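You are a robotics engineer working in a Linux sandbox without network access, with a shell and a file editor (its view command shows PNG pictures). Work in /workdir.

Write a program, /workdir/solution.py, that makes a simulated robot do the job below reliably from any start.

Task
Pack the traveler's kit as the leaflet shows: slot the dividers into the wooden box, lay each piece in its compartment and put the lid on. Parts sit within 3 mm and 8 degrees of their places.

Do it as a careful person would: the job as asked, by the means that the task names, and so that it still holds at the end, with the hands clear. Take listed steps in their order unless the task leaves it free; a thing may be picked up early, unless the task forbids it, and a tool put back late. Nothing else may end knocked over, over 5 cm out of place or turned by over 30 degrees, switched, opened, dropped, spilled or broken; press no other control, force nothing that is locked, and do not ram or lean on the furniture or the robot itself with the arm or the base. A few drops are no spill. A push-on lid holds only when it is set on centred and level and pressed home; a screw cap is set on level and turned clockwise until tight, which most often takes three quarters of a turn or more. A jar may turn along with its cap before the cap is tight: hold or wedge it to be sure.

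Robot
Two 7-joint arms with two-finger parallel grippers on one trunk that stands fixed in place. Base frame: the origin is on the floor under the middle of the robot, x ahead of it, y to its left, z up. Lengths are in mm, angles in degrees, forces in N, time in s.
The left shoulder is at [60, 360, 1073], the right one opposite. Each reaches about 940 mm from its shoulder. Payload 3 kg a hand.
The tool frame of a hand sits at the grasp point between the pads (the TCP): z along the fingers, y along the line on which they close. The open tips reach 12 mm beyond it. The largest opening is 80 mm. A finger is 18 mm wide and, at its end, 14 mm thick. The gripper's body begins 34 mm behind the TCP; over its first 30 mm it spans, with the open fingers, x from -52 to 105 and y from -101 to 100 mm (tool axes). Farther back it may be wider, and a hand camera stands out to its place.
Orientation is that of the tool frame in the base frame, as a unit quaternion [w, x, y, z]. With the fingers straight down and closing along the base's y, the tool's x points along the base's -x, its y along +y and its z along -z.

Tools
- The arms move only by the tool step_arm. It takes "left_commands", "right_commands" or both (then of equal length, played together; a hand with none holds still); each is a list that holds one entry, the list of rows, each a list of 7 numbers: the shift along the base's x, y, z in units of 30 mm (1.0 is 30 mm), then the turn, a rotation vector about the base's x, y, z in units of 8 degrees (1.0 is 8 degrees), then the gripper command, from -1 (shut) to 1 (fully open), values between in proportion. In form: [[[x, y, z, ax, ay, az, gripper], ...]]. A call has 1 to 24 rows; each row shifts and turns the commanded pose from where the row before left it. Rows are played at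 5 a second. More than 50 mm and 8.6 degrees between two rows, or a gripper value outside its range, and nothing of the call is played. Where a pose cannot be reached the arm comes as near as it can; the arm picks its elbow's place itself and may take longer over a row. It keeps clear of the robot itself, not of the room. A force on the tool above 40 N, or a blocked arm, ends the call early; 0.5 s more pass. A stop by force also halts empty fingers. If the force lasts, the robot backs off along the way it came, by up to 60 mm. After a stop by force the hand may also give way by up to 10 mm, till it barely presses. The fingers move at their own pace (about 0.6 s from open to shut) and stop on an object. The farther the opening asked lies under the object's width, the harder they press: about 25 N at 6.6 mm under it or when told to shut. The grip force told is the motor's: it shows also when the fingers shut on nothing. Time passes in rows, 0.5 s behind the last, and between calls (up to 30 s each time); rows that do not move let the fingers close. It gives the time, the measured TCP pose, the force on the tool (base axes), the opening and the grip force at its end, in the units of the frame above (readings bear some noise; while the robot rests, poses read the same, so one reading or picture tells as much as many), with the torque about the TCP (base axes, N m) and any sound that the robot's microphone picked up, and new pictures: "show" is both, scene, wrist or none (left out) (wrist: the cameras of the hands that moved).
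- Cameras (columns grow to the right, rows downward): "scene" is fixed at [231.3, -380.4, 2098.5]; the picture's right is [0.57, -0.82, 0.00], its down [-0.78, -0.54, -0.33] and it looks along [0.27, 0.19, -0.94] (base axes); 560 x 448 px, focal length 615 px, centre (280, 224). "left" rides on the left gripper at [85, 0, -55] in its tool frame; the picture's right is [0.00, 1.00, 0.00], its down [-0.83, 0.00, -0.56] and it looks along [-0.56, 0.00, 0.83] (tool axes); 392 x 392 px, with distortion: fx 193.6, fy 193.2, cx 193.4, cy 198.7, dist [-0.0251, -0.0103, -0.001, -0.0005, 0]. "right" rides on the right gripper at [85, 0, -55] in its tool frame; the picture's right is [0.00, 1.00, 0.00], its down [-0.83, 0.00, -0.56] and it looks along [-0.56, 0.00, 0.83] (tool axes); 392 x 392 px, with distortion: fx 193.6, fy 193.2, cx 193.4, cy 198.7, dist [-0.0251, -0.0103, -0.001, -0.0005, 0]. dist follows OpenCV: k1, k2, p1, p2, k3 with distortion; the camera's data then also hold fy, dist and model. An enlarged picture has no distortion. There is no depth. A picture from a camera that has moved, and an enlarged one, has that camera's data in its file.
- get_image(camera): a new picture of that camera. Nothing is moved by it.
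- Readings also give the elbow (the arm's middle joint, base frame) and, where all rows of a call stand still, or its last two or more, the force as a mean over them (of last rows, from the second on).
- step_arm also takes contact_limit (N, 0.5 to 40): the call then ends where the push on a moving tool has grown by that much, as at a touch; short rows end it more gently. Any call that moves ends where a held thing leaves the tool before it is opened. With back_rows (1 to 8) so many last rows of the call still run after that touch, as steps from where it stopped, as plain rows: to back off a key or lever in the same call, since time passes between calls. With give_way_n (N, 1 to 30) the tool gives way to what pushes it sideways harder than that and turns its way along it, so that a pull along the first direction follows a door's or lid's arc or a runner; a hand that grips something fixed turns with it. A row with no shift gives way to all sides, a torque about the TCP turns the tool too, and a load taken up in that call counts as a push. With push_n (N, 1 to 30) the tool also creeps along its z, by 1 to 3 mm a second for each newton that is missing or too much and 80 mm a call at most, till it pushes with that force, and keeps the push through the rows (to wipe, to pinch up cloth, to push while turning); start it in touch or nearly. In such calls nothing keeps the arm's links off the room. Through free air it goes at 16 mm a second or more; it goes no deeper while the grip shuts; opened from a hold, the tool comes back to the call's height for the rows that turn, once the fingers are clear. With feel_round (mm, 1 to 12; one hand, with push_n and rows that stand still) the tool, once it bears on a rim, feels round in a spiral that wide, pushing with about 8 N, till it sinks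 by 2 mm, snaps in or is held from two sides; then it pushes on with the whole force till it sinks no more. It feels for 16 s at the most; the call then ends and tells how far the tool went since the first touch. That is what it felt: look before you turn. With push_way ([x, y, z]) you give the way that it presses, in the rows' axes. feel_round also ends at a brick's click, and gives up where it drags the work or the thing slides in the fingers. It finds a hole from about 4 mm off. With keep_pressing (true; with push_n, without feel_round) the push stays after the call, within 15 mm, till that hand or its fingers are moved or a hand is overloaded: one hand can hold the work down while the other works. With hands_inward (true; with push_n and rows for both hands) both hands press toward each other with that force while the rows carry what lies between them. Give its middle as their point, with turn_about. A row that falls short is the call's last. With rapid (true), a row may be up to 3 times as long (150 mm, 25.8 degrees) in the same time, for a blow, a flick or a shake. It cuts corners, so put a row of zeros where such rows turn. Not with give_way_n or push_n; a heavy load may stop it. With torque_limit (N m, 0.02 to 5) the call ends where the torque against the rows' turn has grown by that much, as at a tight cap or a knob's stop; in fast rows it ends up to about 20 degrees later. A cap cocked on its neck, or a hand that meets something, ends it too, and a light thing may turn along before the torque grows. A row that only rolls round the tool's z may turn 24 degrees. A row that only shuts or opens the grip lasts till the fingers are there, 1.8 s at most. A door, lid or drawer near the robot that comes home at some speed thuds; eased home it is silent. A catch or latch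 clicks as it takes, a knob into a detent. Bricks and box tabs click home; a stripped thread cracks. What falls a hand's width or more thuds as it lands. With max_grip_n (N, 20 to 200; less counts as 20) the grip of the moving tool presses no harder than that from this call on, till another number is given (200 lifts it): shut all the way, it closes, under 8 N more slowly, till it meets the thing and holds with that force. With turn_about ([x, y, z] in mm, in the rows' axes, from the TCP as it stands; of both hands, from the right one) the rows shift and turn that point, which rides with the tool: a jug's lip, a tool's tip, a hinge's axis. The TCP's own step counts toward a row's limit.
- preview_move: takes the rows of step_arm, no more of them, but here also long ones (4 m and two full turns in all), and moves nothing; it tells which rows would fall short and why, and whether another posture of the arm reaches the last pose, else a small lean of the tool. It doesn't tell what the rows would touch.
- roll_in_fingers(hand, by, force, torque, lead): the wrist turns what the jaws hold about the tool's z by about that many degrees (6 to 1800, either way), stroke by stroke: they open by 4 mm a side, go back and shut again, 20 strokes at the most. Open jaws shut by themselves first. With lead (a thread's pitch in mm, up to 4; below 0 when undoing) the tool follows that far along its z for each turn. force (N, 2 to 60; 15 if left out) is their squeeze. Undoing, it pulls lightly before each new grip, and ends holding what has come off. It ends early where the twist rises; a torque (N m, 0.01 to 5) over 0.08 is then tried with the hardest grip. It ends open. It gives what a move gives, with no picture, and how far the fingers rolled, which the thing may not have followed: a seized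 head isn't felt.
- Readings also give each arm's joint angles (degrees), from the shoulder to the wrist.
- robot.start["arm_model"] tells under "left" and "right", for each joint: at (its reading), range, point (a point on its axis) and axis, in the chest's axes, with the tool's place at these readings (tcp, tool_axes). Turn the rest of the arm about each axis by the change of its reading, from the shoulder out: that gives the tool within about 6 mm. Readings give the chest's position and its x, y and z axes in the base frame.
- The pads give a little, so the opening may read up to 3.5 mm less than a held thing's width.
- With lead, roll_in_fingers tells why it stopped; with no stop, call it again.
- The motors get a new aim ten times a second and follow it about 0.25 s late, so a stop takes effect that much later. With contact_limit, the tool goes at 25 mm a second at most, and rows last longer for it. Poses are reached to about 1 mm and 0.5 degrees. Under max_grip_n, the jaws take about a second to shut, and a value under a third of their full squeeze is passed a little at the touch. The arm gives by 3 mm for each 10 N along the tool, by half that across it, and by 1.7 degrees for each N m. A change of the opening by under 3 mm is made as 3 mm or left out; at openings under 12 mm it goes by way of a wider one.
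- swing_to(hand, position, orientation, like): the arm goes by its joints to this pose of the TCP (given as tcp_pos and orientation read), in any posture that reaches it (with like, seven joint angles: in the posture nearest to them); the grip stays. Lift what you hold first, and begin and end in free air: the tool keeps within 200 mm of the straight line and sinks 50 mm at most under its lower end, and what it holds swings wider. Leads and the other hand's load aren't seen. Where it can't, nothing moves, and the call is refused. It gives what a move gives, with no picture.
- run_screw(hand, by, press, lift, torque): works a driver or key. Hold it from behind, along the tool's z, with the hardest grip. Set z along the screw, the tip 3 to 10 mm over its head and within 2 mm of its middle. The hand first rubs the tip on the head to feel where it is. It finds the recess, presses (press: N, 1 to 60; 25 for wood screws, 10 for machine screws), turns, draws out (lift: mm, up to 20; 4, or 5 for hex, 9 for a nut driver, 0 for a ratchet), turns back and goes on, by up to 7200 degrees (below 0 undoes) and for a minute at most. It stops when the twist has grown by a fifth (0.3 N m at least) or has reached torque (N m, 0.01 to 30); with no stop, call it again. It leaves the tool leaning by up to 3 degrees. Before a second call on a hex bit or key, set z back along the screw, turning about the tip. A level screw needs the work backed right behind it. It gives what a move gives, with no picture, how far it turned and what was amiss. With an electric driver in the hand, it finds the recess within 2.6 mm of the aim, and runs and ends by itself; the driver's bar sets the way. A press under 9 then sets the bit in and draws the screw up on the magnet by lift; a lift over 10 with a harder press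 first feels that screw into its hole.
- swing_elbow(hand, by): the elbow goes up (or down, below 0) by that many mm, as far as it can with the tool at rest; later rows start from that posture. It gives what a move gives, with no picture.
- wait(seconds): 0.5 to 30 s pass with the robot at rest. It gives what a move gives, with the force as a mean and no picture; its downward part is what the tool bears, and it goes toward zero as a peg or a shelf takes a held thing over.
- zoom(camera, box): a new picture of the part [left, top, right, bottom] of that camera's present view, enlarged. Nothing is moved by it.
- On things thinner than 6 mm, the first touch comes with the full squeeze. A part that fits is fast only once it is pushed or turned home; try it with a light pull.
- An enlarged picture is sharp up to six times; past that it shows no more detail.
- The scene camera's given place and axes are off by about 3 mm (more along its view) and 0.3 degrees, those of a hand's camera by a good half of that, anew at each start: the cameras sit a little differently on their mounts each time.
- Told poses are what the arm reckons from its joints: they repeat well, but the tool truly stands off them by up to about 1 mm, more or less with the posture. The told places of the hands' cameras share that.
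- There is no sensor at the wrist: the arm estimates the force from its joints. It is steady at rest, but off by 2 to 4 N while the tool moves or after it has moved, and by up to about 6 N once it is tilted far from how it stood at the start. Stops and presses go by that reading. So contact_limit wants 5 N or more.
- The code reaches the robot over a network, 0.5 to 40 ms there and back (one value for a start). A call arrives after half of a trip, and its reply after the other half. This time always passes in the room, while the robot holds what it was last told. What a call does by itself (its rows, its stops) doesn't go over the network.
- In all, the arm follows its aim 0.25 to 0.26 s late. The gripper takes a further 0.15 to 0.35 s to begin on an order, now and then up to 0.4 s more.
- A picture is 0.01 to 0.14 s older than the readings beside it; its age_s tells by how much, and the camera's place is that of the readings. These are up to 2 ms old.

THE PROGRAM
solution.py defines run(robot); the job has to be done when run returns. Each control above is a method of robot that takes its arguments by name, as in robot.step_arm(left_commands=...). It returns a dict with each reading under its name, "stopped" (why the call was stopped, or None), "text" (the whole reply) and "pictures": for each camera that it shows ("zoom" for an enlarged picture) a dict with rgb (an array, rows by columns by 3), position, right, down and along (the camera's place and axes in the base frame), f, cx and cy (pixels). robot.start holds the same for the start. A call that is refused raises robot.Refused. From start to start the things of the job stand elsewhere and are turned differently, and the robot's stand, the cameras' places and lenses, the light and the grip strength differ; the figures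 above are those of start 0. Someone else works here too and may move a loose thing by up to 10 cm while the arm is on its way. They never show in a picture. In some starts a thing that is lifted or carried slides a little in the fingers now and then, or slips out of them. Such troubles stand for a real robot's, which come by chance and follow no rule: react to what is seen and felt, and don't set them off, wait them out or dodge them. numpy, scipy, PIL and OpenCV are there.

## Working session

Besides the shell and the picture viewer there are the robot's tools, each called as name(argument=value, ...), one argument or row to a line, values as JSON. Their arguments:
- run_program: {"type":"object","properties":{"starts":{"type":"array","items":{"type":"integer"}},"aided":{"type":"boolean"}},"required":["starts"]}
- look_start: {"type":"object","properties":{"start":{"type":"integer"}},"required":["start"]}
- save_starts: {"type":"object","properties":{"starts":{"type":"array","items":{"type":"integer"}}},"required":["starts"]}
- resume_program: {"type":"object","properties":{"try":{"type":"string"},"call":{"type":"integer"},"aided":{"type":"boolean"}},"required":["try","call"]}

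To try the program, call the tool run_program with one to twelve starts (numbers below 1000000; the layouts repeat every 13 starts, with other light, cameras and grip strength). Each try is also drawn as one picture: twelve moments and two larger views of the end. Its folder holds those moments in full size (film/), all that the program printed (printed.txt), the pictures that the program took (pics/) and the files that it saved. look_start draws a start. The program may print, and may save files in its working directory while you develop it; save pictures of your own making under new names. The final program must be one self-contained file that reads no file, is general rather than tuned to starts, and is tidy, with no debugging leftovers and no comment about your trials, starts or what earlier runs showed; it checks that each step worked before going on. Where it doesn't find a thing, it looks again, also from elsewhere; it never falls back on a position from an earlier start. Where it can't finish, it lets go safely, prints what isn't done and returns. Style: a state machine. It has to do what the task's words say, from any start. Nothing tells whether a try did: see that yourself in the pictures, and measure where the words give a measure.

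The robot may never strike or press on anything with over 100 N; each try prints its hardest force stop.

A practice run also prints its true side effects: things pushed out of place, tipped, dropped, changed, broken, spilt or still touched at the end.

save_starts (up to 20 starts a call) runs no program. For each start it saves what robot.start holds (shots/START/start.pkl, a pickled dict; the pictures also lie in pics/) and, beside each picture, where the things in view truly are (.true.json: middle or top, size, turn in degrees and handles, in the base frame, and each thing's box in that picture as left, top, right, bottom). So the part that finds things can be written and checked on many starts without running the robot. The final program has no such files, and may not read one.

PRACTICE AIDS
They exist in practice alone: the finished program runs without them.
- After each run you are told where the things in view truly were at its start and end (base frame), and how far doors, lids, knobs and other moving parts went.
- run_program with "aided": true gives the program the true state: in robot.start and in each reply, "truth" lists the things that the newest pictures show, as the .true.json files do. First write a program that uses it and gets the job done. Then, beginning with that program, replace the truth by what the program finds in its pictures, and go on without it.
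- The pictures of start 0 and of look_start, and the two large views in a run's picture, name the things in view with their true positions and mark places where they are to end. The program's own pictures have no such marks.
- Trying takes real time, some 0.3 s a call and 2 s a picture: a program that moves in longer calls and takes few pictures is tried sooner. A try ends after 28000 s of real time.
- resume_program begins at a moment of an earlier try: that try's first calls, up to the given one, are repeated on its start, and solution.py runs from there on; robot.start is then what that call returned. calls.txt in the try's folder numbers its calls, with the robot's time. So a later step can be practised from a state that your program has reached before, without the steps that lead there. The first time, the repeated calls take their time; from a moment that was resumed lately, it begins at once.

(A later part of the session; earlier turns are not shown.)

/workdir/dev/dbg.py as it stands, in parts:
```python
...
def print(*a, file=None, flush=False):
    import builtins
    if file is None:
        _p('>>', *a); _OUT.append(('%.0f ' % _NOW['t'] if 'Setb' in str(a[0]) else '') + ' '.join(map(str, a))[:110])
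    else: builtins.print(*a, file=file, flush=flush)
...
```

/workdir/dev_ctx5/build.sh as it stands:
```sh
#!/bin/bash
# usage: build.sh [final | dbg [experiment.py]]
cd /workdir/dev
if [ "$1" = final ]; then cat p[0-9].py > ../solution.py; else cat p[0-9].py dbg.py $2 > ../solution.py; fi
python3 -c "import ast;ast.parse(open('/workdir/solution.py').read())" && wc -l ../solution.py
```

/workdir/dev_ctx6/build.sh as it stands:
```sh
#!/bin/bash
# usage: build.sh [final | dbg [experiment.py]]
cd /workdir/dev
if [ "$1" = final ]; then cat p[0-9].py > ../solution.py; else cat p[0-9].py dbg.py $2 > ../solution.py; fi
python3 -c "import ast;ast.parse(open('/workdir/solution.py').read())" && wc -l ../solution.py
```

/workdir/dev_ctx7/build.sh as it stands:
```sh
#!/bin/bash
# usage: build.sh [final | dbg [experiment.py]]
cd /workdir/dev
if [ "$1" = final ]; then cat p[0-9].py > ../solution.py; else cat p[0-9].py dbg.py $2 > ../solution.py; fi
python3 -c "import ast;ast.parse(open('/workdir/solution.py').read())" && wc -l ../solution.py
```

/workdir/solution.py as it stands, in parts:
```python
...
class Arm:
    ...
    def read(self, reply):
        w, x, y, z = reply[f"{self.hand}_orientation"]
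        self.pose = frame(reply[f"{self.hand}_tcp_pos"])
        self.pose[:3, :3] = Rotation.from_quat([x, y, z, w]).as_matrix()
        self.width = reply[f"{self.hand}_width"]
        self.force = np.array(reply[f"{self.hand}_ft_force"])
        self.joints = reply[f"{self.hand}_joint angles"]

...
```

```bash
cd /workdir && sed -n 1,340p dev/p5.py
```

```text
# ---------------------------------------------------------------------------------- the job

PARK = {"left": (430, 430, 1050), "right": (480, -340, 1020)}
OUTLOOKS = [[(568, 37, 1085, 38), (673, -161, 1085, 18), (705, -382, 1085, -2)],
            [(560, 110, 1050, 25), (690, -40, 1050, 0), (720, -230, 1050, 10), (690, -380, 1050, -25)]]
SEARCH_ORDER = ["lid", "divider rest", "pink tickets", "stamp box", "teal tape", "red tape", "tree tin",
                "manila tags", "key rest", "bee tin"]
REST_SLOTS, REST_FLOOR, KEY_BED = (34, 0, -34), 4, 11
UNDER_RIM = 30.0
SEEN = 0.45
MOST_SETBACKS, MOST_ATTEMPTS = 25, 16


def sideways(name, off):
    """How far a divider's worse end lies beside its slot."""
    return abs(off[1, 3]) + abs(off[1, 0]) * KINDS[name].size[0] / 2


def seated(name, held):
    """A thing's pose in the tool frame once the pads have centred and squared it."""
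    held = held.copy()
    if not KINDS[name].round and name != "lid":
        held = held @ frame(yaw=-wrap(np.degrees(np.arctan2(held[1, 0], held[1, 1])), 90))
    held[1, 3] = 0
    return held


class Packer:
    """The job as a state machine: each state is a method that returns the next one."""

    def __init__(self, robot):
        self.left, self.right = Arm(robot, "left"), Arm(robot, "right")
        self.arms = {"left": self.left, "right": self.right}
        self.arm = self.left
        self.world = None
        self.todo, self.unchecked, self.passed = list(PLACES), [], set()
        self.arranged, self.box_goal, self.to_clear = False, None, []
        self.name = self.move = self.deliver = None  # the thing at hand, its move and the state that ends this
        self.held = self.first_sight = self.taken_at = None
        self.hitches = 0  # setbacks since the held thing was taken
        self.setbacks, self.attempts, self.corrections, self.doubts = Counter(), Counter(), Counter(), Counter()

    # ---- moving and looking

    def park(self):
        self.arm.travel(upright(*PARK[self.arm.hand], 0))

    def use(self, hand):
        if self.arm is not self.arms[hand]:
            self.park()
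            self.arm = self.arms[hand]

    def vantage(self, point, height, beyond=45.0):
        """An upright pose within reach and clear of the wall from which the camera sees the point from above."""
        shoulder, yaw = SHOULDERS[self.arm.hand], bearing(self.arm.hand, point)
        far = np.linalg.norm(point[:2] - shoulder[:2])
        radius = min(far + beyond, 770)
        x, y, _ = shoulder + radius * heading(yaw)
        y = max(y, self.world.wall + 130)
        return upright(x, y, TABLE + max(height, 1.4 * (far - radius + 85) - 55), yaw)

    def screens(self, name):
        """What may hide part of that thing: the box, the dividers and a piece that lies on it."""
        hiding = ["box", *DIVIDERS, *self.on_top(name)]
        return [(pose, KINDS[other].blocks) for other, pose in self.world.poses.items() if other != name and other in hiding]

    def masked(self, view):
        """The view, less what the hand holds."""
        if self.held is not None:
            view.screens.append((self.arm.pose @ self.held, KINDS[self.name].blocks))
        return view

    def require(self, name, quality, claim="where it was"):
        """Insists that a fit bears the claim out; each time it did not, a little less will do."""
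        if quality < SEEN - 0.06 * min(self.doubts[name], 3):
            self.doubts[name] += 1
            raise Setback(f"the {name} is not {claim}")

    def packed(self):
        return [name for name in PLACES if name not in self.todo]

    def on_top(self, name):
        return [top for top in self.packed() if LIES_ON.get(top) == name]

    def set_box(self, pose):
        self.world.poses["box"] = laid_on(TABLE, pose)
        self.world.poses.update({name: self.world.place(name) for name in self.packed()})

    def check_box(self, shift=6.0, turn=3.0, leniency=-0.1):
        """Measures the box anew; returns its pose as the camera sees it."""
        fittings = [name for name in self.packed() if name in DIVIDERS]
        pose, quality = fit([self.masked(self.arm.look())], "box", self.world.poses["box"], shift, turn, 2, fittings=fittings)
        self.require("box", quality + leniency)
        self.set_box(pose)
        return pose

    def box_stands(self):
        """Whether the box still stands on the table, about where it did."""
        try:
            self.check_box()
        except Setback:
            return False
        return True

    def calibrate_on(self, name, pose):
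        """Finds how the camera sits on its mount; returns the pictures and the thing's pose."""
        spot = self.vantage(pose[:3, 3], 150, beyond=0)
        views = []
        for turn in (-50, 40, 130):
            self.arm.travel(upright(*spot[:2, 3], TABLE + 150, bearing(self.arm.hand, spot[:3, 3]) + turn))
            views.append(self.arm.look(corners_of(name, pose), 0.05))
        rough = [fit([view], name, pose, 14, 4, 6)[0] for view in views]
        pose = frame((*np.median([p[:2, 3] for p in rough], axis=0), pose[2, 3]), yaw_of(rough[1]))
        pose, mount, quality = calibrate(views, name, pose)
        if quality < 0.6:
            raise Setback(f"the {self.arm.hand} camera could not be checked on the {name}")
        self.arm.mount[:], self.arm.calibrated = mount, True
        return views, pose

    def find_borders(self, views):
        """Finds the table's wooden trim, in front and at the wall, and the foot of the leaflet."""
        wood, white = colour_map(views, "wood", TABLE), colour_map(views, "white", TABLE)
        near = border(wood, grid(span(500, 640, 2), [-150]), span(168, 192, 1), span(-250, 250, 10))
        right = border(wood, grid([720], span(-700, -440, 2)), [yaw_of(near) + 90], span(-130, 130, 5))
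        far = border(white, grid(span(880, 1020, 2), span(-260, -60, 20)), span(-12, 12, 1), span(-170, 170, 5))
        self.world = World({}, {"near": near, "right": right, "far": far})
        self.right.wall = self.world.wall

    def find_box(self, views, before):
        """The box's pose, the right way round; before is where it last stood, if that is known."""
        fittings = [name for name in self.packed() if name in DIVIDERS]
        box, _ = search(views, KINDS["box"], self.world.inset > 0)
        box, quality = fit(views, "box", box, 14, 6, 4, fittings=fittings if before is None else ())
        if quality < SEEN:
            raise Setback("the box was not found")
        box = laid_on(TABLE, box)
        if before is not None:
            return same_way(box, before)
        close, box = self.calibrate_on("box", box)
        return box @ frame(yaw=180 * (end_sign(close, "box", box, [(box, WALLS)]) < 0))

    def find_dividers(self, views, rest, names):
        """Which of these dividers stand in which slot of their rest."""
        best = (0, {})
        for turned in (rest, rest @ frame(yaw=90)):
            fits = {(name, slot): fit(views, name, turned @ frame((0, slot, REST_FLOOR)), 7, 3)
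                    for name in names for slot in REST_SLOTS}
            for slots in itertools.permutations(REST_SLOTS, len(names)):
                chosen = {name: fits[name, slot] for name, slot in zip(names, slots)}
                merit = sum(chosen[name][1] * (1 + rank / 100) for rank, name in enumerate(names))  # last ones first
                best = max(best, (merit, chosen), key=lambda entry: entry[0])
        return {name: pose for name, (pose, quality) in best[1].items() if quality > 0.3}

    def find_things(self, views, wanted, known):
        """Looks for each thing where it is known to have been, then all over the table."""
        poses, free = self.world.poses, np.uint8(self.world.inset > 0)
        paint(free, footprint("box", poses["box"], 8), 0)

        def confirm(name, guess, least):
            pose, quality = fit(views, name, guess, 6, 6 if KINDS[name].turn else 0)
            if quality > least:
                poses[name] = pose
                paint(free, footprint(name, pose, 10), 0)
            return quality > least

        names = [name for name in SEARCH_ORDER if name in wanted or "rest" in name]
        stayed = [name for name in names if name in known and confirm(name, laid_on(TABLE, known[name]), 0.55)]
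        for name in [name for name in names if name not in stayed]:
            untried = free.copy()
            for _ in range(3):
                guess, match = search(views, KINDS[name], untried > 0)
                if match < 0.3 or confirm(name, guess, 0.25):
                    break
                paint(untried, footprint(name, guess, 10), 0)
        dividers = [name for name in DIVIDERS if name in wanted]
        if dividers and "divider rest" in poses:
            poses.update(self.find_dividers(views, poses["divider rest"], dividers))
        if "key" in wanted and "key rest" in poses:  # too thin to be seen from afar; a close look comes later
            set_aside = "key" in known and known["key"][2, 3] < TABLE + 3 and self.name != "key"
            poses["key"] = known["key"] if set_aside else shifted(poses["key rest"], KEY_BED * UP)

    def find_stray(self, name, last):
        """Looks closely from two sides round where a thing was last; it may have fallen on top of others."""
        last, views = laid_on(TABLE, last), []
        area = apply(last, at_height(disc(max(KINDS[name].size[0], 160) + 80), 0))
        for side in (-45, 45):
            self.arm.travel(self.vantage(apply(last, (0, side, 0)), 190))
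            views.append(self.arm.look(area, 0))
        ground = np.maximum(self.world.without(name).relief(0) - 2, TABLE)
        pose, quality = rummage(views, name, last, ground, self.screens(name))
        if quality > SEEN:
            self.world.poses[name] = laid_on(TABLE, pose) if pose[2, 3] < TABLE + 3 and lean_of(pose) < 4 else pose

    def pinpoint(self, name, guess):
        """Looks closely at a thing, and wider if it lies well off the guess; returns its pose and how well that fits."""
        screens = self.screens(name)
        view = self.arm.look(corners_of(name, guess), 0.25 if name in PIECES else 0.1)
        if name in DIVIDERS and inside(self.world.poses["box"], guess):  # the walls hide its ends
            return fit([view], name, guess, (0, 6), 8, screens=screens)
        first = best_of([identify([view], name, guess, 7, screens)], [view], name, screens)
        if name not in PIECES or first[1] > 0.8:
            return first
        view = self.arm.look(corners_of(name, guess), 0.6)
        nearby = paint(np.zeros(SHAPE, np.uint8), apply(guess, at_height(oblong(36, 36), 0)), 1)
        found = same_way(search([view], KINDS[name], nearby > 0, guess[2, 3])[0], guess)
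        second = best_of([identify([view], name, start, 12, screens) for start in (guess, found)], [view], name, screens)
        return first if first[1] > second[1] else second

    def inspect(self, name):
        """Goes to where a thing was last seen and finds how it lies."""
        self.arm.travel(self.vantage(self.world.poses[name][:3, 3], 140 if name in PIECES else 170))
        pose, quality = self.pinpoint(name, self.world.poses[name])
        self.require(name, quality)
        self.world.poses[name] = pose

    def sight_held(self, guess):
        """A view of the held thing, and its pose in the tool frame as seen there."""
        arm, name = self.arm, self.name
        view = arm.look(corners_of(name, arm.pose @ guess), 0.2)
        seen, quality = fit_held([view], name, arm.pose, guess)
        self.require(name, quality + 0.1, "seen in the fingers")
        return view, seen

    def follow_piece(self):
        """Takes note if the held piece has slid. Its depth is seen with a steady error, so only a change counts."""
        first_view, first = self.first_sight
        view, seen = self.sight_held(first)
        slip = seen @ inverse(first)
        if "tin" in self.name:  # it only fits into its compartment as it was taken
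            if self.doubts["seal"] < 3 and seal_moved(first_view, view, self.held):
                self.doubts["seal"] += 1
                raise Setback(f"the {self.name} has moved in the fingers")
        elif np.linalg.norm(slip[:3, 3]) > 1.5 or abs(rotation_vector(slip[:3, :3])[1]) > 3:
            self.held = seated(self.name, slip @ self.held)

    def follow_divider(self):
        """Finds the held divider's end right under the camera. Takes note where it is; returns how far it has sunk."""
        arm, (length, _, height), sunk = self.arm, KINDS[self.name].size, 0.0
        end = np.array([np.sign(self.held[0, 0]) * length / 2, 0, height])
        for window in (16, 7):
            view = arm.look(apply(arm.pose @ self.held, end + grid([-window, window], [0], [0])), 0.2)
            seen, quality = fit_held([view], self.name, arm.pose, self.held)
            if quality > SEEN - 0.1:
                along, _, sunk = apply(seen, end) - apply(self.held, end)
                self.held = shifted(self.held, (along, 0, 0))
        return sunk

    def line_up(self):
        """Brings the held divider over its slots. False if it hangs so low that it keeps pushing the box along."""
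        for _ in range(2):
            self.check_box(9)
            place = self.place_of_held()
            off = inverse(place) @ self.arm.pose @ self.held
            self.held = self.held @ frame((-off[0, 3], 0, 0))  # lengthwise the walls have centred it
            if sideways(self.name, off) < 2.5:
                return True
            self.arm.move(self.tool_for(place, UNDER_RIM))
        return False

    def sight_place(self, name):
        """A packed thing's place as the camera sees it; that of a piece is told by the walls right round it."""
        box = self.check_box()
        if name in PIECES:
            view = self.arm.look(apply(box @ frame((*PLACES[name][:2, 3], RIM)), at_height(oblong(96, 80), 0)), 0.05)
            closer, quality = fit([view], "box", box, 3, 0, fittings=DIVIDERS)
            box = closer if quality > SEEN else box
        return box @ PLACES[name]

    def tool_for(self, place, height=0.0, turn=0.0):
        """The tool's pose with the held thing so high over its place, and turned."""
        return place @ frame((0, 0, height), turn) @ inverse(self.held)

    def place_of_held(self):
        """The held thing's place, the way round that was planned."""
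        places = [self.world.place(self.name) @ frame(yaw=yaw) for yaw in own_turns(self.name)]
        return min(places, key=lambda place: abs(wrap(yaw_of(place) - yaw_of(self.move.leave @ self.held))))

    def let_go(self, opening):
        self.world.poses[self.name], self.held = self.arm.pose @ self.held, None
        self.arm.grip(opening, 3)

    def set_down(self):
        """Returns the held thing to where it was taken."""
        arm = self.arm
        for aside in (0, 1.2, -1.2):
            spot = self.taken_at @ frame((0, aside, 0))
            self.arm.travel(shifted(spot, 20 * UP), 25)
            if arm.touch(spot, 8) < 4:
                break
        self.let_go(self.move.opening)

    def done_with(self, name):
        """Counts a thing as packed but not yet checked; before the lid goes on, all pieces are checked again."""
        self.todo.remove(name)
        self.unchecked.insert(0, name)
        if self.todo == ["lid"]:
            self.unchecked += [other for other in PIECES[::-1] if other not in (name, "teal tape")]
        self.set_box(self.world.poses["box"])

    def not_done(self, name):
        self.unchecked = []
        self.passed.discard(name)
        self.todo = [other for other in PLACES if other in self.todo or other == name]

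    # ---- states

    def begin(self):
        self.use("right")
        return self.survey

    def survey(self):
        """Finds the table's borders and all things that are not yet packed."""
        if self.held is None:
            self.use("right")
            self.arm.opening = 80
        name, known, views = self.name, self.world.poses if self.world else {}, []
        wanted = [other for other in self.todo if self.held is None or other != name]
        for outlooks in OUTLOOKS:
            for outlook in outlooks:
                self.arm.travel(upright(*outlook))
                views.append(self.masked(self.arm.zoom(78, 0, 230)))
            if not known:
                self.find_borders(views)
            box = self.find_box(views, known.get("box"))
            if not known:  # more exactly, now that the camera's mount is known
                self.find_borders(views)
            self.world.poses = {}
            self.set_box(box)
            self.find_things(views, wanted, known)
            if name in wanted and name in known:
                if name == "key" or name not in self.world.poses:
                    self.find_stray(name, known[name])
                elif name in PIECES and self.setbacks[name] > 2:  # it may not lie flat on the table
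                    self.find_stray(name, self.world.poses[name])
            known = {**known, **self.world.poses}
            missing = [other for other in wanted if other not in self.world.poses]
            if not missing:
                break
```

```bash
cd /workdir && sed -n 341,670p dev/p5.py
```

```text
        else:
            self.world.poses = known
            raise Setback(f"the {missing[0]} was not found")
        if "long divider" in wanted:
            self.inspect("long divider")
        self.arranged = False
        if self.held is None:
            return self.choose
        within_reach = np.isfinite(strain(self.arm.hand, self.tool_for(self.place_of_held())))
        return self.deliver if within_reach and self.hitches < 3 else self.put_back

    def choose(self):
        """Picks the next step and the thing for it."""
        if self.unchecked:
            return self.verify
        if not self.todo:
            return self.finish
        if not self.arranged:
            self.arranged, self.box_goal, self.to_clear = True, None, []
            if not self.world.serves(self.todo, 2):
                plan = self.world.box_goal(self.todo) or self.world.box_goal(self.todo[:1])
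                self.box_goal, self.to_clear = plan or (None, [])
        if self.box_goal is not None and not self.to_clear:
            return self.slide_box
        clearing = bool(self.to_clear)
        self.name = self.to_clear.pop(0) if clearing else self.todo[0]
        self.attempts[self.name] += 1
        if self.attempts[self.name] > MOST_ATTEMPTS:
            return self.finish
        if self.name != "lid":
            self.inspect(self.name)
        return self.plan_clearing if clearing else self.plan_packing

    def plan_packing(self):
        """Finds a way to take the thing straight to its place."""
        name = self.name
        self.move = self.world.packing(name)
        if not self.move:
            return self.plan_clearing
        self.use(self.move.hand)
        if not self.arm.calibrated:
            self.world.poses[name] = self.calibrate_on(name, self.world.poses[name])[1]
            return self.plan_packing
        self.deliver = self.fit_lid if name == "lid" else self.level if name in DIVIDERS else self.lay
        return self.fetch

    def plan_clearing(self):
        """Finds a way to get a piece to a better spot, or names another that has to go first."""
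        name, world = self.name, self.world
        if name in PIECES and not inside(world.poses["box"], world.poses[name]):
            self.move = world.staging(name, self.box_goal)
            if self.move:
                self.deliver = self.stage
                return self.fetch
            self.move = world.pulling(name) if not world.fetching(name) or self.doubts["way"] else None
            if self.move:
                self.arranged = self.box_goal is None
                return self.drag
        blocker = world.blocker(name)
        if not blocker:
            self.doubts["way"] += 1
            raise Setback(f"no way to the {name} was found")
        self.to_clear[:0] = [blocker, name] if self.box_goal is not None else [blocker]
        return self.choose

    def slide_box(self):
        """Pulls the box by a wall to where all its places can be reached."""
        self.use("right")
        arm = self.arm
        self.arm.travel(self.vantage(self.world.poses["box"][:3, 3], 170, 0))
        self.check_box()
        move = self.world.sliding(self.box_goal)
        if not move:
            raise Setback("no way to the box was found")
        arm.opening = move.opening
        self.arm.travel(aloft(move.take))
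        self.check_box(8, leniency=0.25)
        if arm.touch(move.take, 8) > 2.5 or not 3 < arm.grip(0) < 8:
            raise Setback("the fingers did not get the box's wall")
        arm.move(move.leave, 6, 1.5)
        arm.grip(move.opening)
        self.set_box(self.box_goal)
        self.box_goal = None
        self.arm.travel(self.vantage(self.world.poses["box"][:3, 3], 170, 0))
        self.check_box(15, 8)
        return self.choose

    def hover(self):
        """Goes over the thing at hand and sees once more that it is there; returns its pose and the tool's for it."""
        arm, name, move = self.arm, self.name, self.move
        pose = self.world.poses[name]
        arm.opening = max(move.opening, 40)
        self.arm.travel(aloft(shifted(move.take, 35 * UP)))
        view = arm.look(corners_of(name, pose), 0.25)
        shift, turn = (0, 5) if name in DIVIDERS else 5, 4 if KINDS[name].turn else 0
        seen, quality = fit([view], name, pose, shift, turn, screens=self.screens(name))
        self.require(name, quality + 0.1)
        if name in PIECES and end_sign([view], name, seen) < 0:
            raise Setback(f"the {name} lies the other way round")
        arm.opening = move.opening
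        take = seen @ inverse(pose) @ move.take
        arm.move(shifted(take, 18 * UP), 20)
        return seen, take

    def fetch(self):
        """Grasps the thing at hand and lifts it."""
        arm, name = self.arm, self.name
        seen, take = self.hover()
        if arm.touch(take, 10) > 2.5:
            raise Setback(f"the fingers met something on their way down to the {name}")
        if arm.grip(0) < 1:
            raise Setback(f"the fingers found no {name}")
        held = seated(name, inverse(arm.pose) @ seen)
        if self.deliver == self.lay:
            self.first_sight = self.sight_held(held)
        self.held, self.taken_at, self.hitches = held, arm.pose, 0
        del self.world.poses[name]
        arm.rise(15, 5)
        if name in DIVIDERS and inside(self.world.poses["box"], seen) and not self.box_stands():
            arm.touch(self.taken_at, 10)
            self.let_go(16)
            raise Setback(f"the {name} is wedged in the box")
        return self.deliver

    def drag(self):
        """Presses the fingertips on a piece and draws it along."""
        arm, name, move = self.arm, self.name, self.move
        pose = self.world.poses[name]
        arm.opening = move.opening
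        self.arm.travel(shifted(move.take, 12 * UP))
        if not 1.5 < arm.touch(shifted(move.take, -12 * UP), 5, 3) < 16.5:
            raise Setback(f"the fingertips did not meet the {name}")
        arm.press(move.leave @ inverse(move.take) @ shifted(move.take, (arm.aim[2, 3] - move.take[2, 3]) * UP), 8)
        self.world.poses[name] = laid_on(pose[2, 3], arm.pose @ inverse(move.take) @ pose)
        arm.rise(12, 6)
        return self.choose

    def stage(self):
        """Sets the held piece down where it can be taken better."""
        arm, leave = self.arm, self.move.leave
        self.arm.travel(shifted(leave, 15 * UP), 25)
        arm.touch(shifted(leave, 0.5 * UP), 6)
        self.let_go(self.move.opening)
        self.world.poses[self.name] = laid_on(TABLE, self.world.poses[self.name])
        return self.choose

    def level(self):
        """Stands the held divider on a wall of the box: that squares it in the fingers and tells how low it hangs."""
        self.attempts[self.name] += 1
        if self.attempts[self.name] > MOST_ATTEMPTS:
            return self.finish
        place, box = self.place_of_held(), self.world.poses["box"]
        spots = grid([0], [-70.5, 70.5], [RIM]) if self.name == "long divider" else grid([-115.5, 115.5], [0], [RIM])
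        wall = min((shifted(place, spot - place[:3, 3]) for spot in apply(box, spots)),
                   key=lambda wall: strain("right", self.tool_for(wall)) + reach_to(wall) / 1000)
        self.arm.travel(self.tool_for(wall, 28), 25)
        hang = self.arm.touch(self.tool_for(wall, -12), 12) - 12
        if not -8 < hang < 10:
            raise Setback(f"the {self.name} did not meet the box's wall")
        self.held = self.held @ frame((0, 0, -hang))
        return self.slot

    def slot(self):
        """Brings the held divider in askew, straightens it under the rim and lowers it into its slots."""
        arm, name = self.arm, self.name
        skew = (20 if name == "long divider" else 26) * np.sign(winding(arm.hand, self.move.leave))
        self.arm.travel(self.tool_for(self.place_of_held(), 62, skew) @ frame((-22, 0, 0)), 25)
        if self.follow_divider() > 1.5:
            return self.level
        self.check_box()
        place = self.place_of_held()
        arm.move(self.tool_for(place, 46, skew), 10, 4)
        if arm.touch(self.tool_for(place, UNDER_RIM, skew), 6) > 2:
            return self.level
        turns = skew * np.linspace(1, 0, 13) ** 1.5
        arm.follow([self.tool_for(place, UNDER_RIM, turn) for turn in turns])
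        for aside in (0, 1.2, -1.2):
            if not self.line_up():
                break
            place = self.place_of_held() @ frame((0, aside, 0))
            arm.move(self.tool_for(place, 26))
            short = arm.touch(self.tool_for(place, -5), 9, 3) - 5
            if short > 3:
                arm.move(self.tool_for(place, UNDER_RIM), 5)
                if self.box_stands():
                    continue
                short = arm.touch(self.tool_for(place, -8), 20, 3) - 8  # it is stuck, and the box came up with it
            self.let_go(16)
            self.world.poses[name] = place
            if short < 3:
                self.done_with(name)
            return self.choose
        arm.follow([self.tool_for(self.place_of_held(), UNDER_RIM, turn) for turn in turns[::-1]])
        return self.level

    def lay(self):
        """Lowers the held piece into its compartment as far as the fingers fit, and lets it go."""
        arm, name = self.arm, self.name
        self.arm.travel(aloft(self.tool_for(self.place_of_held())), 25)
        self.follow_piece()
        self.check_box()
        pose, place = arm.pose @ self.held, self.place_of_held()
        middle = apply(pose, (0, 0, KINDS[name].size[2] / 2))
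        turn = wrap(yaw_of(place) - yaw_of(pose))
        release = frame(place[:3, 3], turn) @ frame(-middle) @ arm.pose
        release[:3, :3] = upright(0, 0, 0, twist_of(release))[:3, :3]
        release[2, 3] = place[2, 3] + KINDS[name].size[2] - HOLDS[name][0] + TIP + HOLDS[name][1]
        arm.move(shifted(release, (TABLE + RIM + TIP + 16 - release[2, 3]) * UP), 10)
        arm.touch(release, 6)
        self.let_go(KINDS[name].size[1] + 1.5 if name != "key" else 14)
        self.done_with(name)
        arm.rise(25, 10)
        return self.choose

    def verify(self):
        """Measures how a packed thing lies, and has it set right if it is off."""
        name = self.name = self.unchecked[0]
        self.arm.travel(aloft(self.arm.aim))
        self.arm.opening = 80
        self.arm.travel(self.vantage(self.world.place(name)[:3, 3], 140 if name in PIECES else 170))
        place = self.sight_place(name)
        pose, quality = self.pinpoint(name, place)
        if quality < SEEN - 0.1:
            self.not_done(name)
            raise Setback(f"the {name} is not in its compartment")
        off = inverse(place) @ pose
        if name in DIVIDERS:
            error = sideways(name, off) / 4
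        else:
            error = max(np.linalg.norm(off[:2, 3]) / 3, abs(yaw_of(off)) / 8 * ("tape" not in name))
        place, retake = self.world.place(name), name in DIVIDERS or name in LIES_ON
        self.world.poses[name], self.move = place @ off, None
        exacting = name in PIECES and self.corrections[name] < 3
        if error > ((0.75 if name in self.passed else 0.6) if exacting else 1):
            self.corrections[name] += 1
            if self.corrections[name] > MOST_ATTEMPTS / 2:
                return self.finish
            stubborn = "tin" in name and self.corrections[name] > 1  # a tin may follow the fingers' turn only in part
            turn = yaw_of(off) * (1 if "tape" in name else -1 if stubborn else 0)
            goals = between(place @ frame(yaw=turn), place @ off, 3)[:2]  # all the way, or else half of it
            self.move = self.world.packing(name) if retake else self.world.dragging(name, goals)
        if self.move and retake:
            self.not_done(name)
        elif self.move:
            self.unchecked += self.on_top(name)
            return self.drag
        elif error > 1:
            raise Setback(f"the {name} can't be reached in its compartment")
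        else:
            self.passed.add(self.unchecked.pop(0))
        return self.choose

    def fit_lid(self):
        """Lowers the lid onto the box till it is felt to be home."""
        arm = self.arm
        for _ in range(3):
            self.arm.travel(self.world.peephole(arm.hand, self.tool_for(self.place_of_held(), 35), self.held), 20)
            self.held = self.sight_held(self.held)[1]
            self.check_box()
            place = self.place_of_held()
            arm.move(self.tool_for(place, 16), 15)
            arm.move(self.tool_for(place, 11), 15)
            if arm.touch(self.tool_for(place, -4), 9, 3) - 4 < 2:
                self.let_go(self.move.opening)
                self.world.poses["lid"] = place
                return self.verify_lid
            arm.move(self.tool_for(place, 20), 5)
        raise Setback("the lid did not go home")

    def verify_lid(self):
        """Sees whether the lid lies level on the box; if not, it is taken up again."""
        arm, place = self.arm, self.world.poses["lid"]
        arm.rise(30, 10)
        arm.opening = 80
        self.arm.travel(self.vantage(place[:3, 3], 190, 0))
        pose, quality = fit([arm.look(corners_of("lid", place), 0.1)], "lid", place, 6, 3, 7, 3)
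        off = inverse(place) @ pose
        if quality < SEEN:
            raise Setback("the lid is not on the box")
        self.world.poses["lid"] = pose
        if off[2, 3] < 3 and lean_of(off) < 1.5:
            self.todo.remove("lid")
        return self.choose

    def put_back(self):
        self.set_down()
        return self.survey

    def recover(self):
        """Gets clear after a setback, and finds out whether the fingers still hold their thing."""
        arm, name = self.arm, self.name
        self.setbacks[name] += 1
        excess = sum(self.setbacks.values()) - MOST_SETBACKS
        if excess > 0:
            return self.finish if excess < 3 else None
        if self.held is not None and arm.grip(0, 3) < 1:
            self.let_go(self.move.opening)
            if name in PIECES and np.linalg.norm((self.world.poses[name] - self.world.place(name))[:2, 3]) < 25:
                self.done_with(name)
                return self.choose
        if self.held is None:
            arm.grip(max(arm.width + 8, arm.opening) if arm.opening < 1 else arm.opening)
        arm.move(aloft(arm.aim), 10)
        if self.held is None:
            return self.survey
        self.hitches += 1
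        return self.survey if name in DIVIDERS else self.put_back

    def finish(self):
        """Frees the hand and takes it out of the way."""
        if self.held is not None:
            self.set_down()
        self.park()
        return None


def run(robot):
    packer = Packer(robot)
    state = packer.begin
    while state:
        try:
            state = state()
        except (Setback, robot.Refused) as setback:
            print(f"Setback: {setback}.")
            state = packer.recover
    if packer.todo or packer.unchecked:
        print("Not done:", ", ".join(packer.unchecked + packer.todo))
```

```bash
cd /workdir && cp -r dev dev_ctx8 && dev/build.sh final && awk 'length>120{print FILENAME": "FNR": "length}' dev/p?.py; python3 -m pyflakes solution.py; python3 - <<'E'
import ast,re
src=open('/workdir/solution.py').read()
t=ast.parse(src)
names=set()
for n in ast.walk(t):
    if isinstance(n,(ast.FunctionDef,ast.ClassDef)): names.add(n.name)
    if isinstance(n,ast.Name) and isinstance(n.ctx,ast.Store): names.add(n.id)
    if isinstance(n,ast.Attribute) and isinstance(n.ctx,ast.Store): names.add(n.attr)
    if isinstance(n,ast.arg): names.add(n.arg)
for k in sorted(names):
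    c=len(re.findall(r'\b'+k+r'\b',src))
    if c<2: print(k,c)
# attributes stored but never loaded
st={n.attr for n in ast.walk(t) if isinstance(n,ast.Attribute) and isinstance(n.ctx,ast.Store)}
ld={n.attr for n in ast.walk(t) if isinstance(n,ast.Attribute) and isinstance(n.ctx,ast.Load)}
print(st-ld)
for f in ast.walk(t):
    if isinstance(f,ast.FunctionDef):
        s={n.id for n in ast.walk(f) if isinstance(n,ast.Name) and isinstance(n.ctx,ast.Store)}|{a.arg for a in f.args.args}
        l={n.id for n in ast.walk(f) if isinstance(n,ast.Name) and isinstance(n.ctx,ast.Load)}
        d=s-l-{'_','self'}
        if d: print(f.name,d)
E
grep -n "borders" dev/t/*.py dev/dbg.py | head -20; cat dev/dbg.py
```

```text
1992 ../solution.py
dev/p1.py: 78: 121
dev/p1.py: 128: 123
dev/p2.py: 22: 124
dev/p2.py: 291: 122
dev/p2.py: 304: 125
dev/p2.py: 333: 134
dev/p2.py: 339: 121
dev/p2.py: 381: 128
dev/p3.py: 131: 123
dev/p3.py: 171: 125
dev/p3.py: 308: 123
dev/p3.py: 338: 125
dev/p3.py: 394: 133
dev/p5.py: 67: 125
dev/p5.py: 94: 126
dev/p5.py: 197: 121
dev/p5.py: 208: 121
__post_init__ 1
run 1
{'force', 'borders'}
dev/t/dragmc.py:12:            w=World({'box':box,**{n:box@PLACES[n] for n in names}},w0.borders)
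dev/t/pv.py:6:    for b in w.borders.values(): cv2.line(im,P(apply(b,(0,-600,0))),P(apply(b,(0,600,0))),(150,150,150))
dev/t/simplan.py:42:    rng=np.random.default_rng(k); w=world(k%13); w.borders['right'][1,3]+=rng.choice([-2,0,2,2,4]); w=World(w.poses,w.borders)
dev/t/svreg.py:10:    P=Packer.__new__(Packer); P.todo=list(PLACES); P.right=type("A",(),{})(); P.find_borders(vs)
dev/t/svreg.py:22:    print(os.path.basename(r),'%.0fs'%(time.time()-t),bad,[(k,round(b[:2,3][int(k=="right")]),round(yaw_of(b))) for k,b in P.world.borders.items()])


# ======== development logging ========
import pickle, traceback, time as _time
_LOG = {'pics': [], 'fits': []}
_NOW = {'truth': None, 't': 0}
_f = open('log.txt', 'w')
def _p(*a):
    print('%6.1f' % _NOW['t'], *a, file=_f, flush=True)
_TN = {'box':'keepsake box','lid':'keepsake box lid','divider rest':'divider rest','key rest':'key rest','long divider':'long divider','first short divider':'short divider','second short divider':'short divider','bee tin':'bee seal tin','tree tin':'tree seal tin','teal tape':'teal washi tape','stamp box':'postage stamp box','pink tickets':'pink ticket bundle','manila tags':'manila tag bundle','red tape':'red washi tape','key':'little brass key'}
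_OUT = []
_INJ = []
def print(*a, file=None, flush=False):
    import builtins
    if file is None:
        _p('>>', *a); _OUT.append(('%.0f ' % _NOW['t'] if 'Setb' in str(a[0]) else '') + ' '.join(map(str, a))[:110])
    else: builtins.print(*a, file=file, flush=flush)
class _Spy:
    def __init__(s, r): s.r = r; s.start = r.start; s.Refused = r.Refused; s.n = 0
    def __getattr__(s, k):
        def call(**kw):
            P = _NOW.get('P')
            if k == 'step_arm' and P is not None and P.held is not None and _INJ and P.name == _INJ[0][0] and _NOW['state'] == _INJ[0][1]:
                _INJ[0][2] -= len(kw[P.arm.hand + '_commands'][0])
                if _INJ[0][2] <= 0:
                    h = P.arm.hand + '_commands'; rows = kw[h][0]; rows = rows[:max(len(rows) + _INJ[0][2], 1)]
                    _p('INJECT', _INJ.pop(0)); w = P.arm.width
                    s.r.step_arm(**{h: [rows + [[0] * 6 + [(w + 9) / 40 - 1]] * 3]})
                    rep = s.r.step_arm(**{h: [[[0] * 6 + [-1]] * 3]}); s.n += 2
                    rep['stopped'] = 'the held thing left the tool'; _NOW['t'] = rep['t']
                    return rep
            try: rep = getattr(s.r, k)(**kw); s.n += 1
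            except s.Refused as e: _p('REFUSED', k, e); raise
            _NOW['t'] = rep.get('t', _NOW['t'])
            if rep.get('truth'): _NOW['truth'] = rep['truth']
            if k not in ('zoom', 'preview_move', 'wait'):
                h = kw.get('hand') or ('left' if 'left_commands' in kw else 'right')
                rows = kw.get(h + '_commands', [[]])[0]
                w, x, y, z = rep[h + '_orientation']; R = Rotation.from_quat([x, y, z, w]).as_matrix()
                _p(f"#{s.n} {k[:5]} {h[0]} n{len(rows)}", rep[h + '_tcp_pos'], 'yaw %.1f lean %.1f' % (np.degrees(np.arctan2(-R[0, 1], R[1, 1])), lean_of(R)), 'w', rep[h + '_width'], 'F', rep[h + '_ft_force'], 'q', np.round([*rep[h + '_joint angles'], rep[h + '_elbow'][1]]).astype(int).tolist(), {a: b for a, b in kw.items() if 'commands' not in a and a not in ('hand', 'position', 'orientation', 'like')} or '', rep['stopped'] or ('SHORT ' + rep['text'].split('as the arm can')[1][:90] if 'out of reach' in rep['text'] else ''), [l for l in rep['text'].split('\n') if 'sound' in l or 'heard' in l] or '')
            return rep
        return call
_vi = View.__init__
def _vinit(s, picture, tool, opening, mount):
    _vi(s, picture, tool, opening, mount); s.id = len(_LOG['pics'])
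    d = {k: v for k, v in picture.items() if k != 'rgb'}
    d.update(png=cv2.imencode('.png', picture['rgb'])[1], tcp=tool[:3, 3].copy(), R=tool[:3, :3].copy(), w=opening, truth=_NOW['truth'], t=_NOW['t'])
    _LOG['pics'].append(d)
View.__init__ = _vinit
_fit = fit
_QUIET = [0]
def _tr(name, pose, views):
    c = apply(pose, (0, 0, KINDS[name].size[2] / 2))
    L = [t for t in (_LOG['pics'][views[-1].id]['truth'] or []) if t['name'] == _TN.get(name) and 'size' in t]
    if not L: return ''
    t = min(L, key=lambda t: np.linalg.norm(c - t['centre']))
    return 'err %s %.1f tilt %s' % (np.round(c - t['centre'], 1), wrap(yaw_of(pose) - t['yaw']), t['tilt'])
def _rec(kind, views, name, pose, out, q, a, k):
    _LOG['fits'].append(dict(kind=kind, name=name, views=[v.id for v in views], mount=views[0].mount.copy(), init=pose, out=out, q=q, a=a, k=k))
    d = inverse(pose) @ out
    _p(f"  {kind}{len(_LOG['fits'])-1} {name} v{[v.id for v in views]} q{q:.2f}", np.round(out[:3, 3], 1), '%.1f/%.1f' % (yaw_of(out), lean_of(out)), 'moved', np.round(d[:3, 3], 1), '%.1f' % yaw_of(d), _tr(name, out, views))
def fit(views, name, pose, *a, **k):
    out, q = _fit(views, name, pose, *a, **k)
    if not _QUIET[0]: _rec('fit', views, name, pose, out, q, a, k)
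    return out, q
_fh = fit_held
def fit_held(views, name, tool, held, *a, **k):
    out, q = _fh(views, name, tool, held, *a, **k)
    _rec('held', views, name, tool @ held, tool @ out, q, a, k)
    _LOG['fits'][-1].update(tool=tool, held=held)
    d = out @ inverse(held); _p('     slip xyz', np.round(d[:3, 3], 1), 'pitch %.1f' % rotation_vector(d[:3, :3])[1])
    return out, q
_identify = identify
def identify(views, name, pose, *a, **k):
    _QUIET[0] += 1
    try: out, q = _identify(views, name, pose, *a, **k)
    finally: _QUIET[0] -= 1
    _rec('ident', views, name, pose, out, q, a, k)
    return out, q
_fd = Packer.find_dividers
def _find(s, *a, **k):
    _QUIET[0] += 1
    try: r = _fd(s, *a, **k)
    finally: _QUIET[0] -= 1
    _p('  dividers', {n[:5]: np.round([*p[:2, 3], yaw_of(p)]).tolist() for n, p in r.items()}); return r
Packer.find_dividers = _find
_rum = rummage
def rummage(views, name, start, *a):
    _QUIET[0] += 1
    try: out, q = _rum(views, name, start, *a)
    finally: _QUIET[0] -= 1
    _rec('rummage', views, name, start, out, q, a, {})
    return out, q
_es = end_sign
def end_sign(views, name, pose, *a):
    v = _es(views, name, pose, *a); _p('  sign', name, round(v, 3)); return v
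_sm = seal_moved
def seal_moved(*a):
    v = _sm(*a); _p('  seal moved', v); return v
_cal = calibrate
def calibrate(views, name, pose):
    r = _cal(views, name, pose); _p('  cal', np.round(r[1][:3, 3], 2), np.round(rotation_vector(r[1][:3, :3]), 2), round(r[2], 2), _tr(name, r[0], views)); return r
def _wrap_state(n):
    f = getattr(Packer, n)
    def g(s):
        _p('STATE', n, s.name or ''); _NOW['P'] = s; _NOW['state'] = n
        try: return f(s)
        except Setback as e: _p('SETBACK', e); raise
    g.__name__ = n; setattr(Packer, n, g)
_src = [n for n in Packer.__dict__ if callable(Packer.__dict__[n]) and Packer.__dict__[n].__code__.co_argcount == 1 and not (Packer.__dict__[n].__code__.co_flags & 12) and n not in ('park','glance','packed','follow_piece','follow_divider','place_of_held','hover','set_down','line_up','box_stands') and not n.startswith('_')]
for _n in _src: _wrap_state(_n)
MOST_SETBACKS = 6
_mp = Packer.pinpoint
def _mp2(s, name, place):
    pose, q = _mp(s, name, place)
    if _NOW['state'] == 'verify':
        off = inverse(place) @ pose
        if q < SEEN - 0.1: print(name[:6], 'unseen')
        else:
            _p('  off', name, off[:3, 3].round(1), '%.1f lean %.1f' % (yaw_of(off), lean_of(off)))
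            if name in PIECES and (np.hypot(*off[:2, 3]) > 1.95 or abs(yaw_of(off)) > 5.2): print('%.0f' % _NOW['t'], name[:4], off[:2, 3].round(1), round(yaw_of(off)))
    return pose, q
Packer.pinpoint = _mp2
_run = run
def run(robot):
    import builtins
    t0 = _time.process_time()
    try: (globals().get('experiment') or _run)(_Spy(robot))
    except Exception:
        _p(traceback.format_exc()); _OUT.append(traceback.format_exc()[-300:])
    finally:
        pickle.dump(_LOG, open('log.pkl', 'wb'))
        builtins.print('\n'.join(_OUT)[-1200:]); builtins.print('pics', len(_LOG['pics']), 'cpu %.0f' % (_time.process_time() - t0))
python3.13: No module named pyflakes
```

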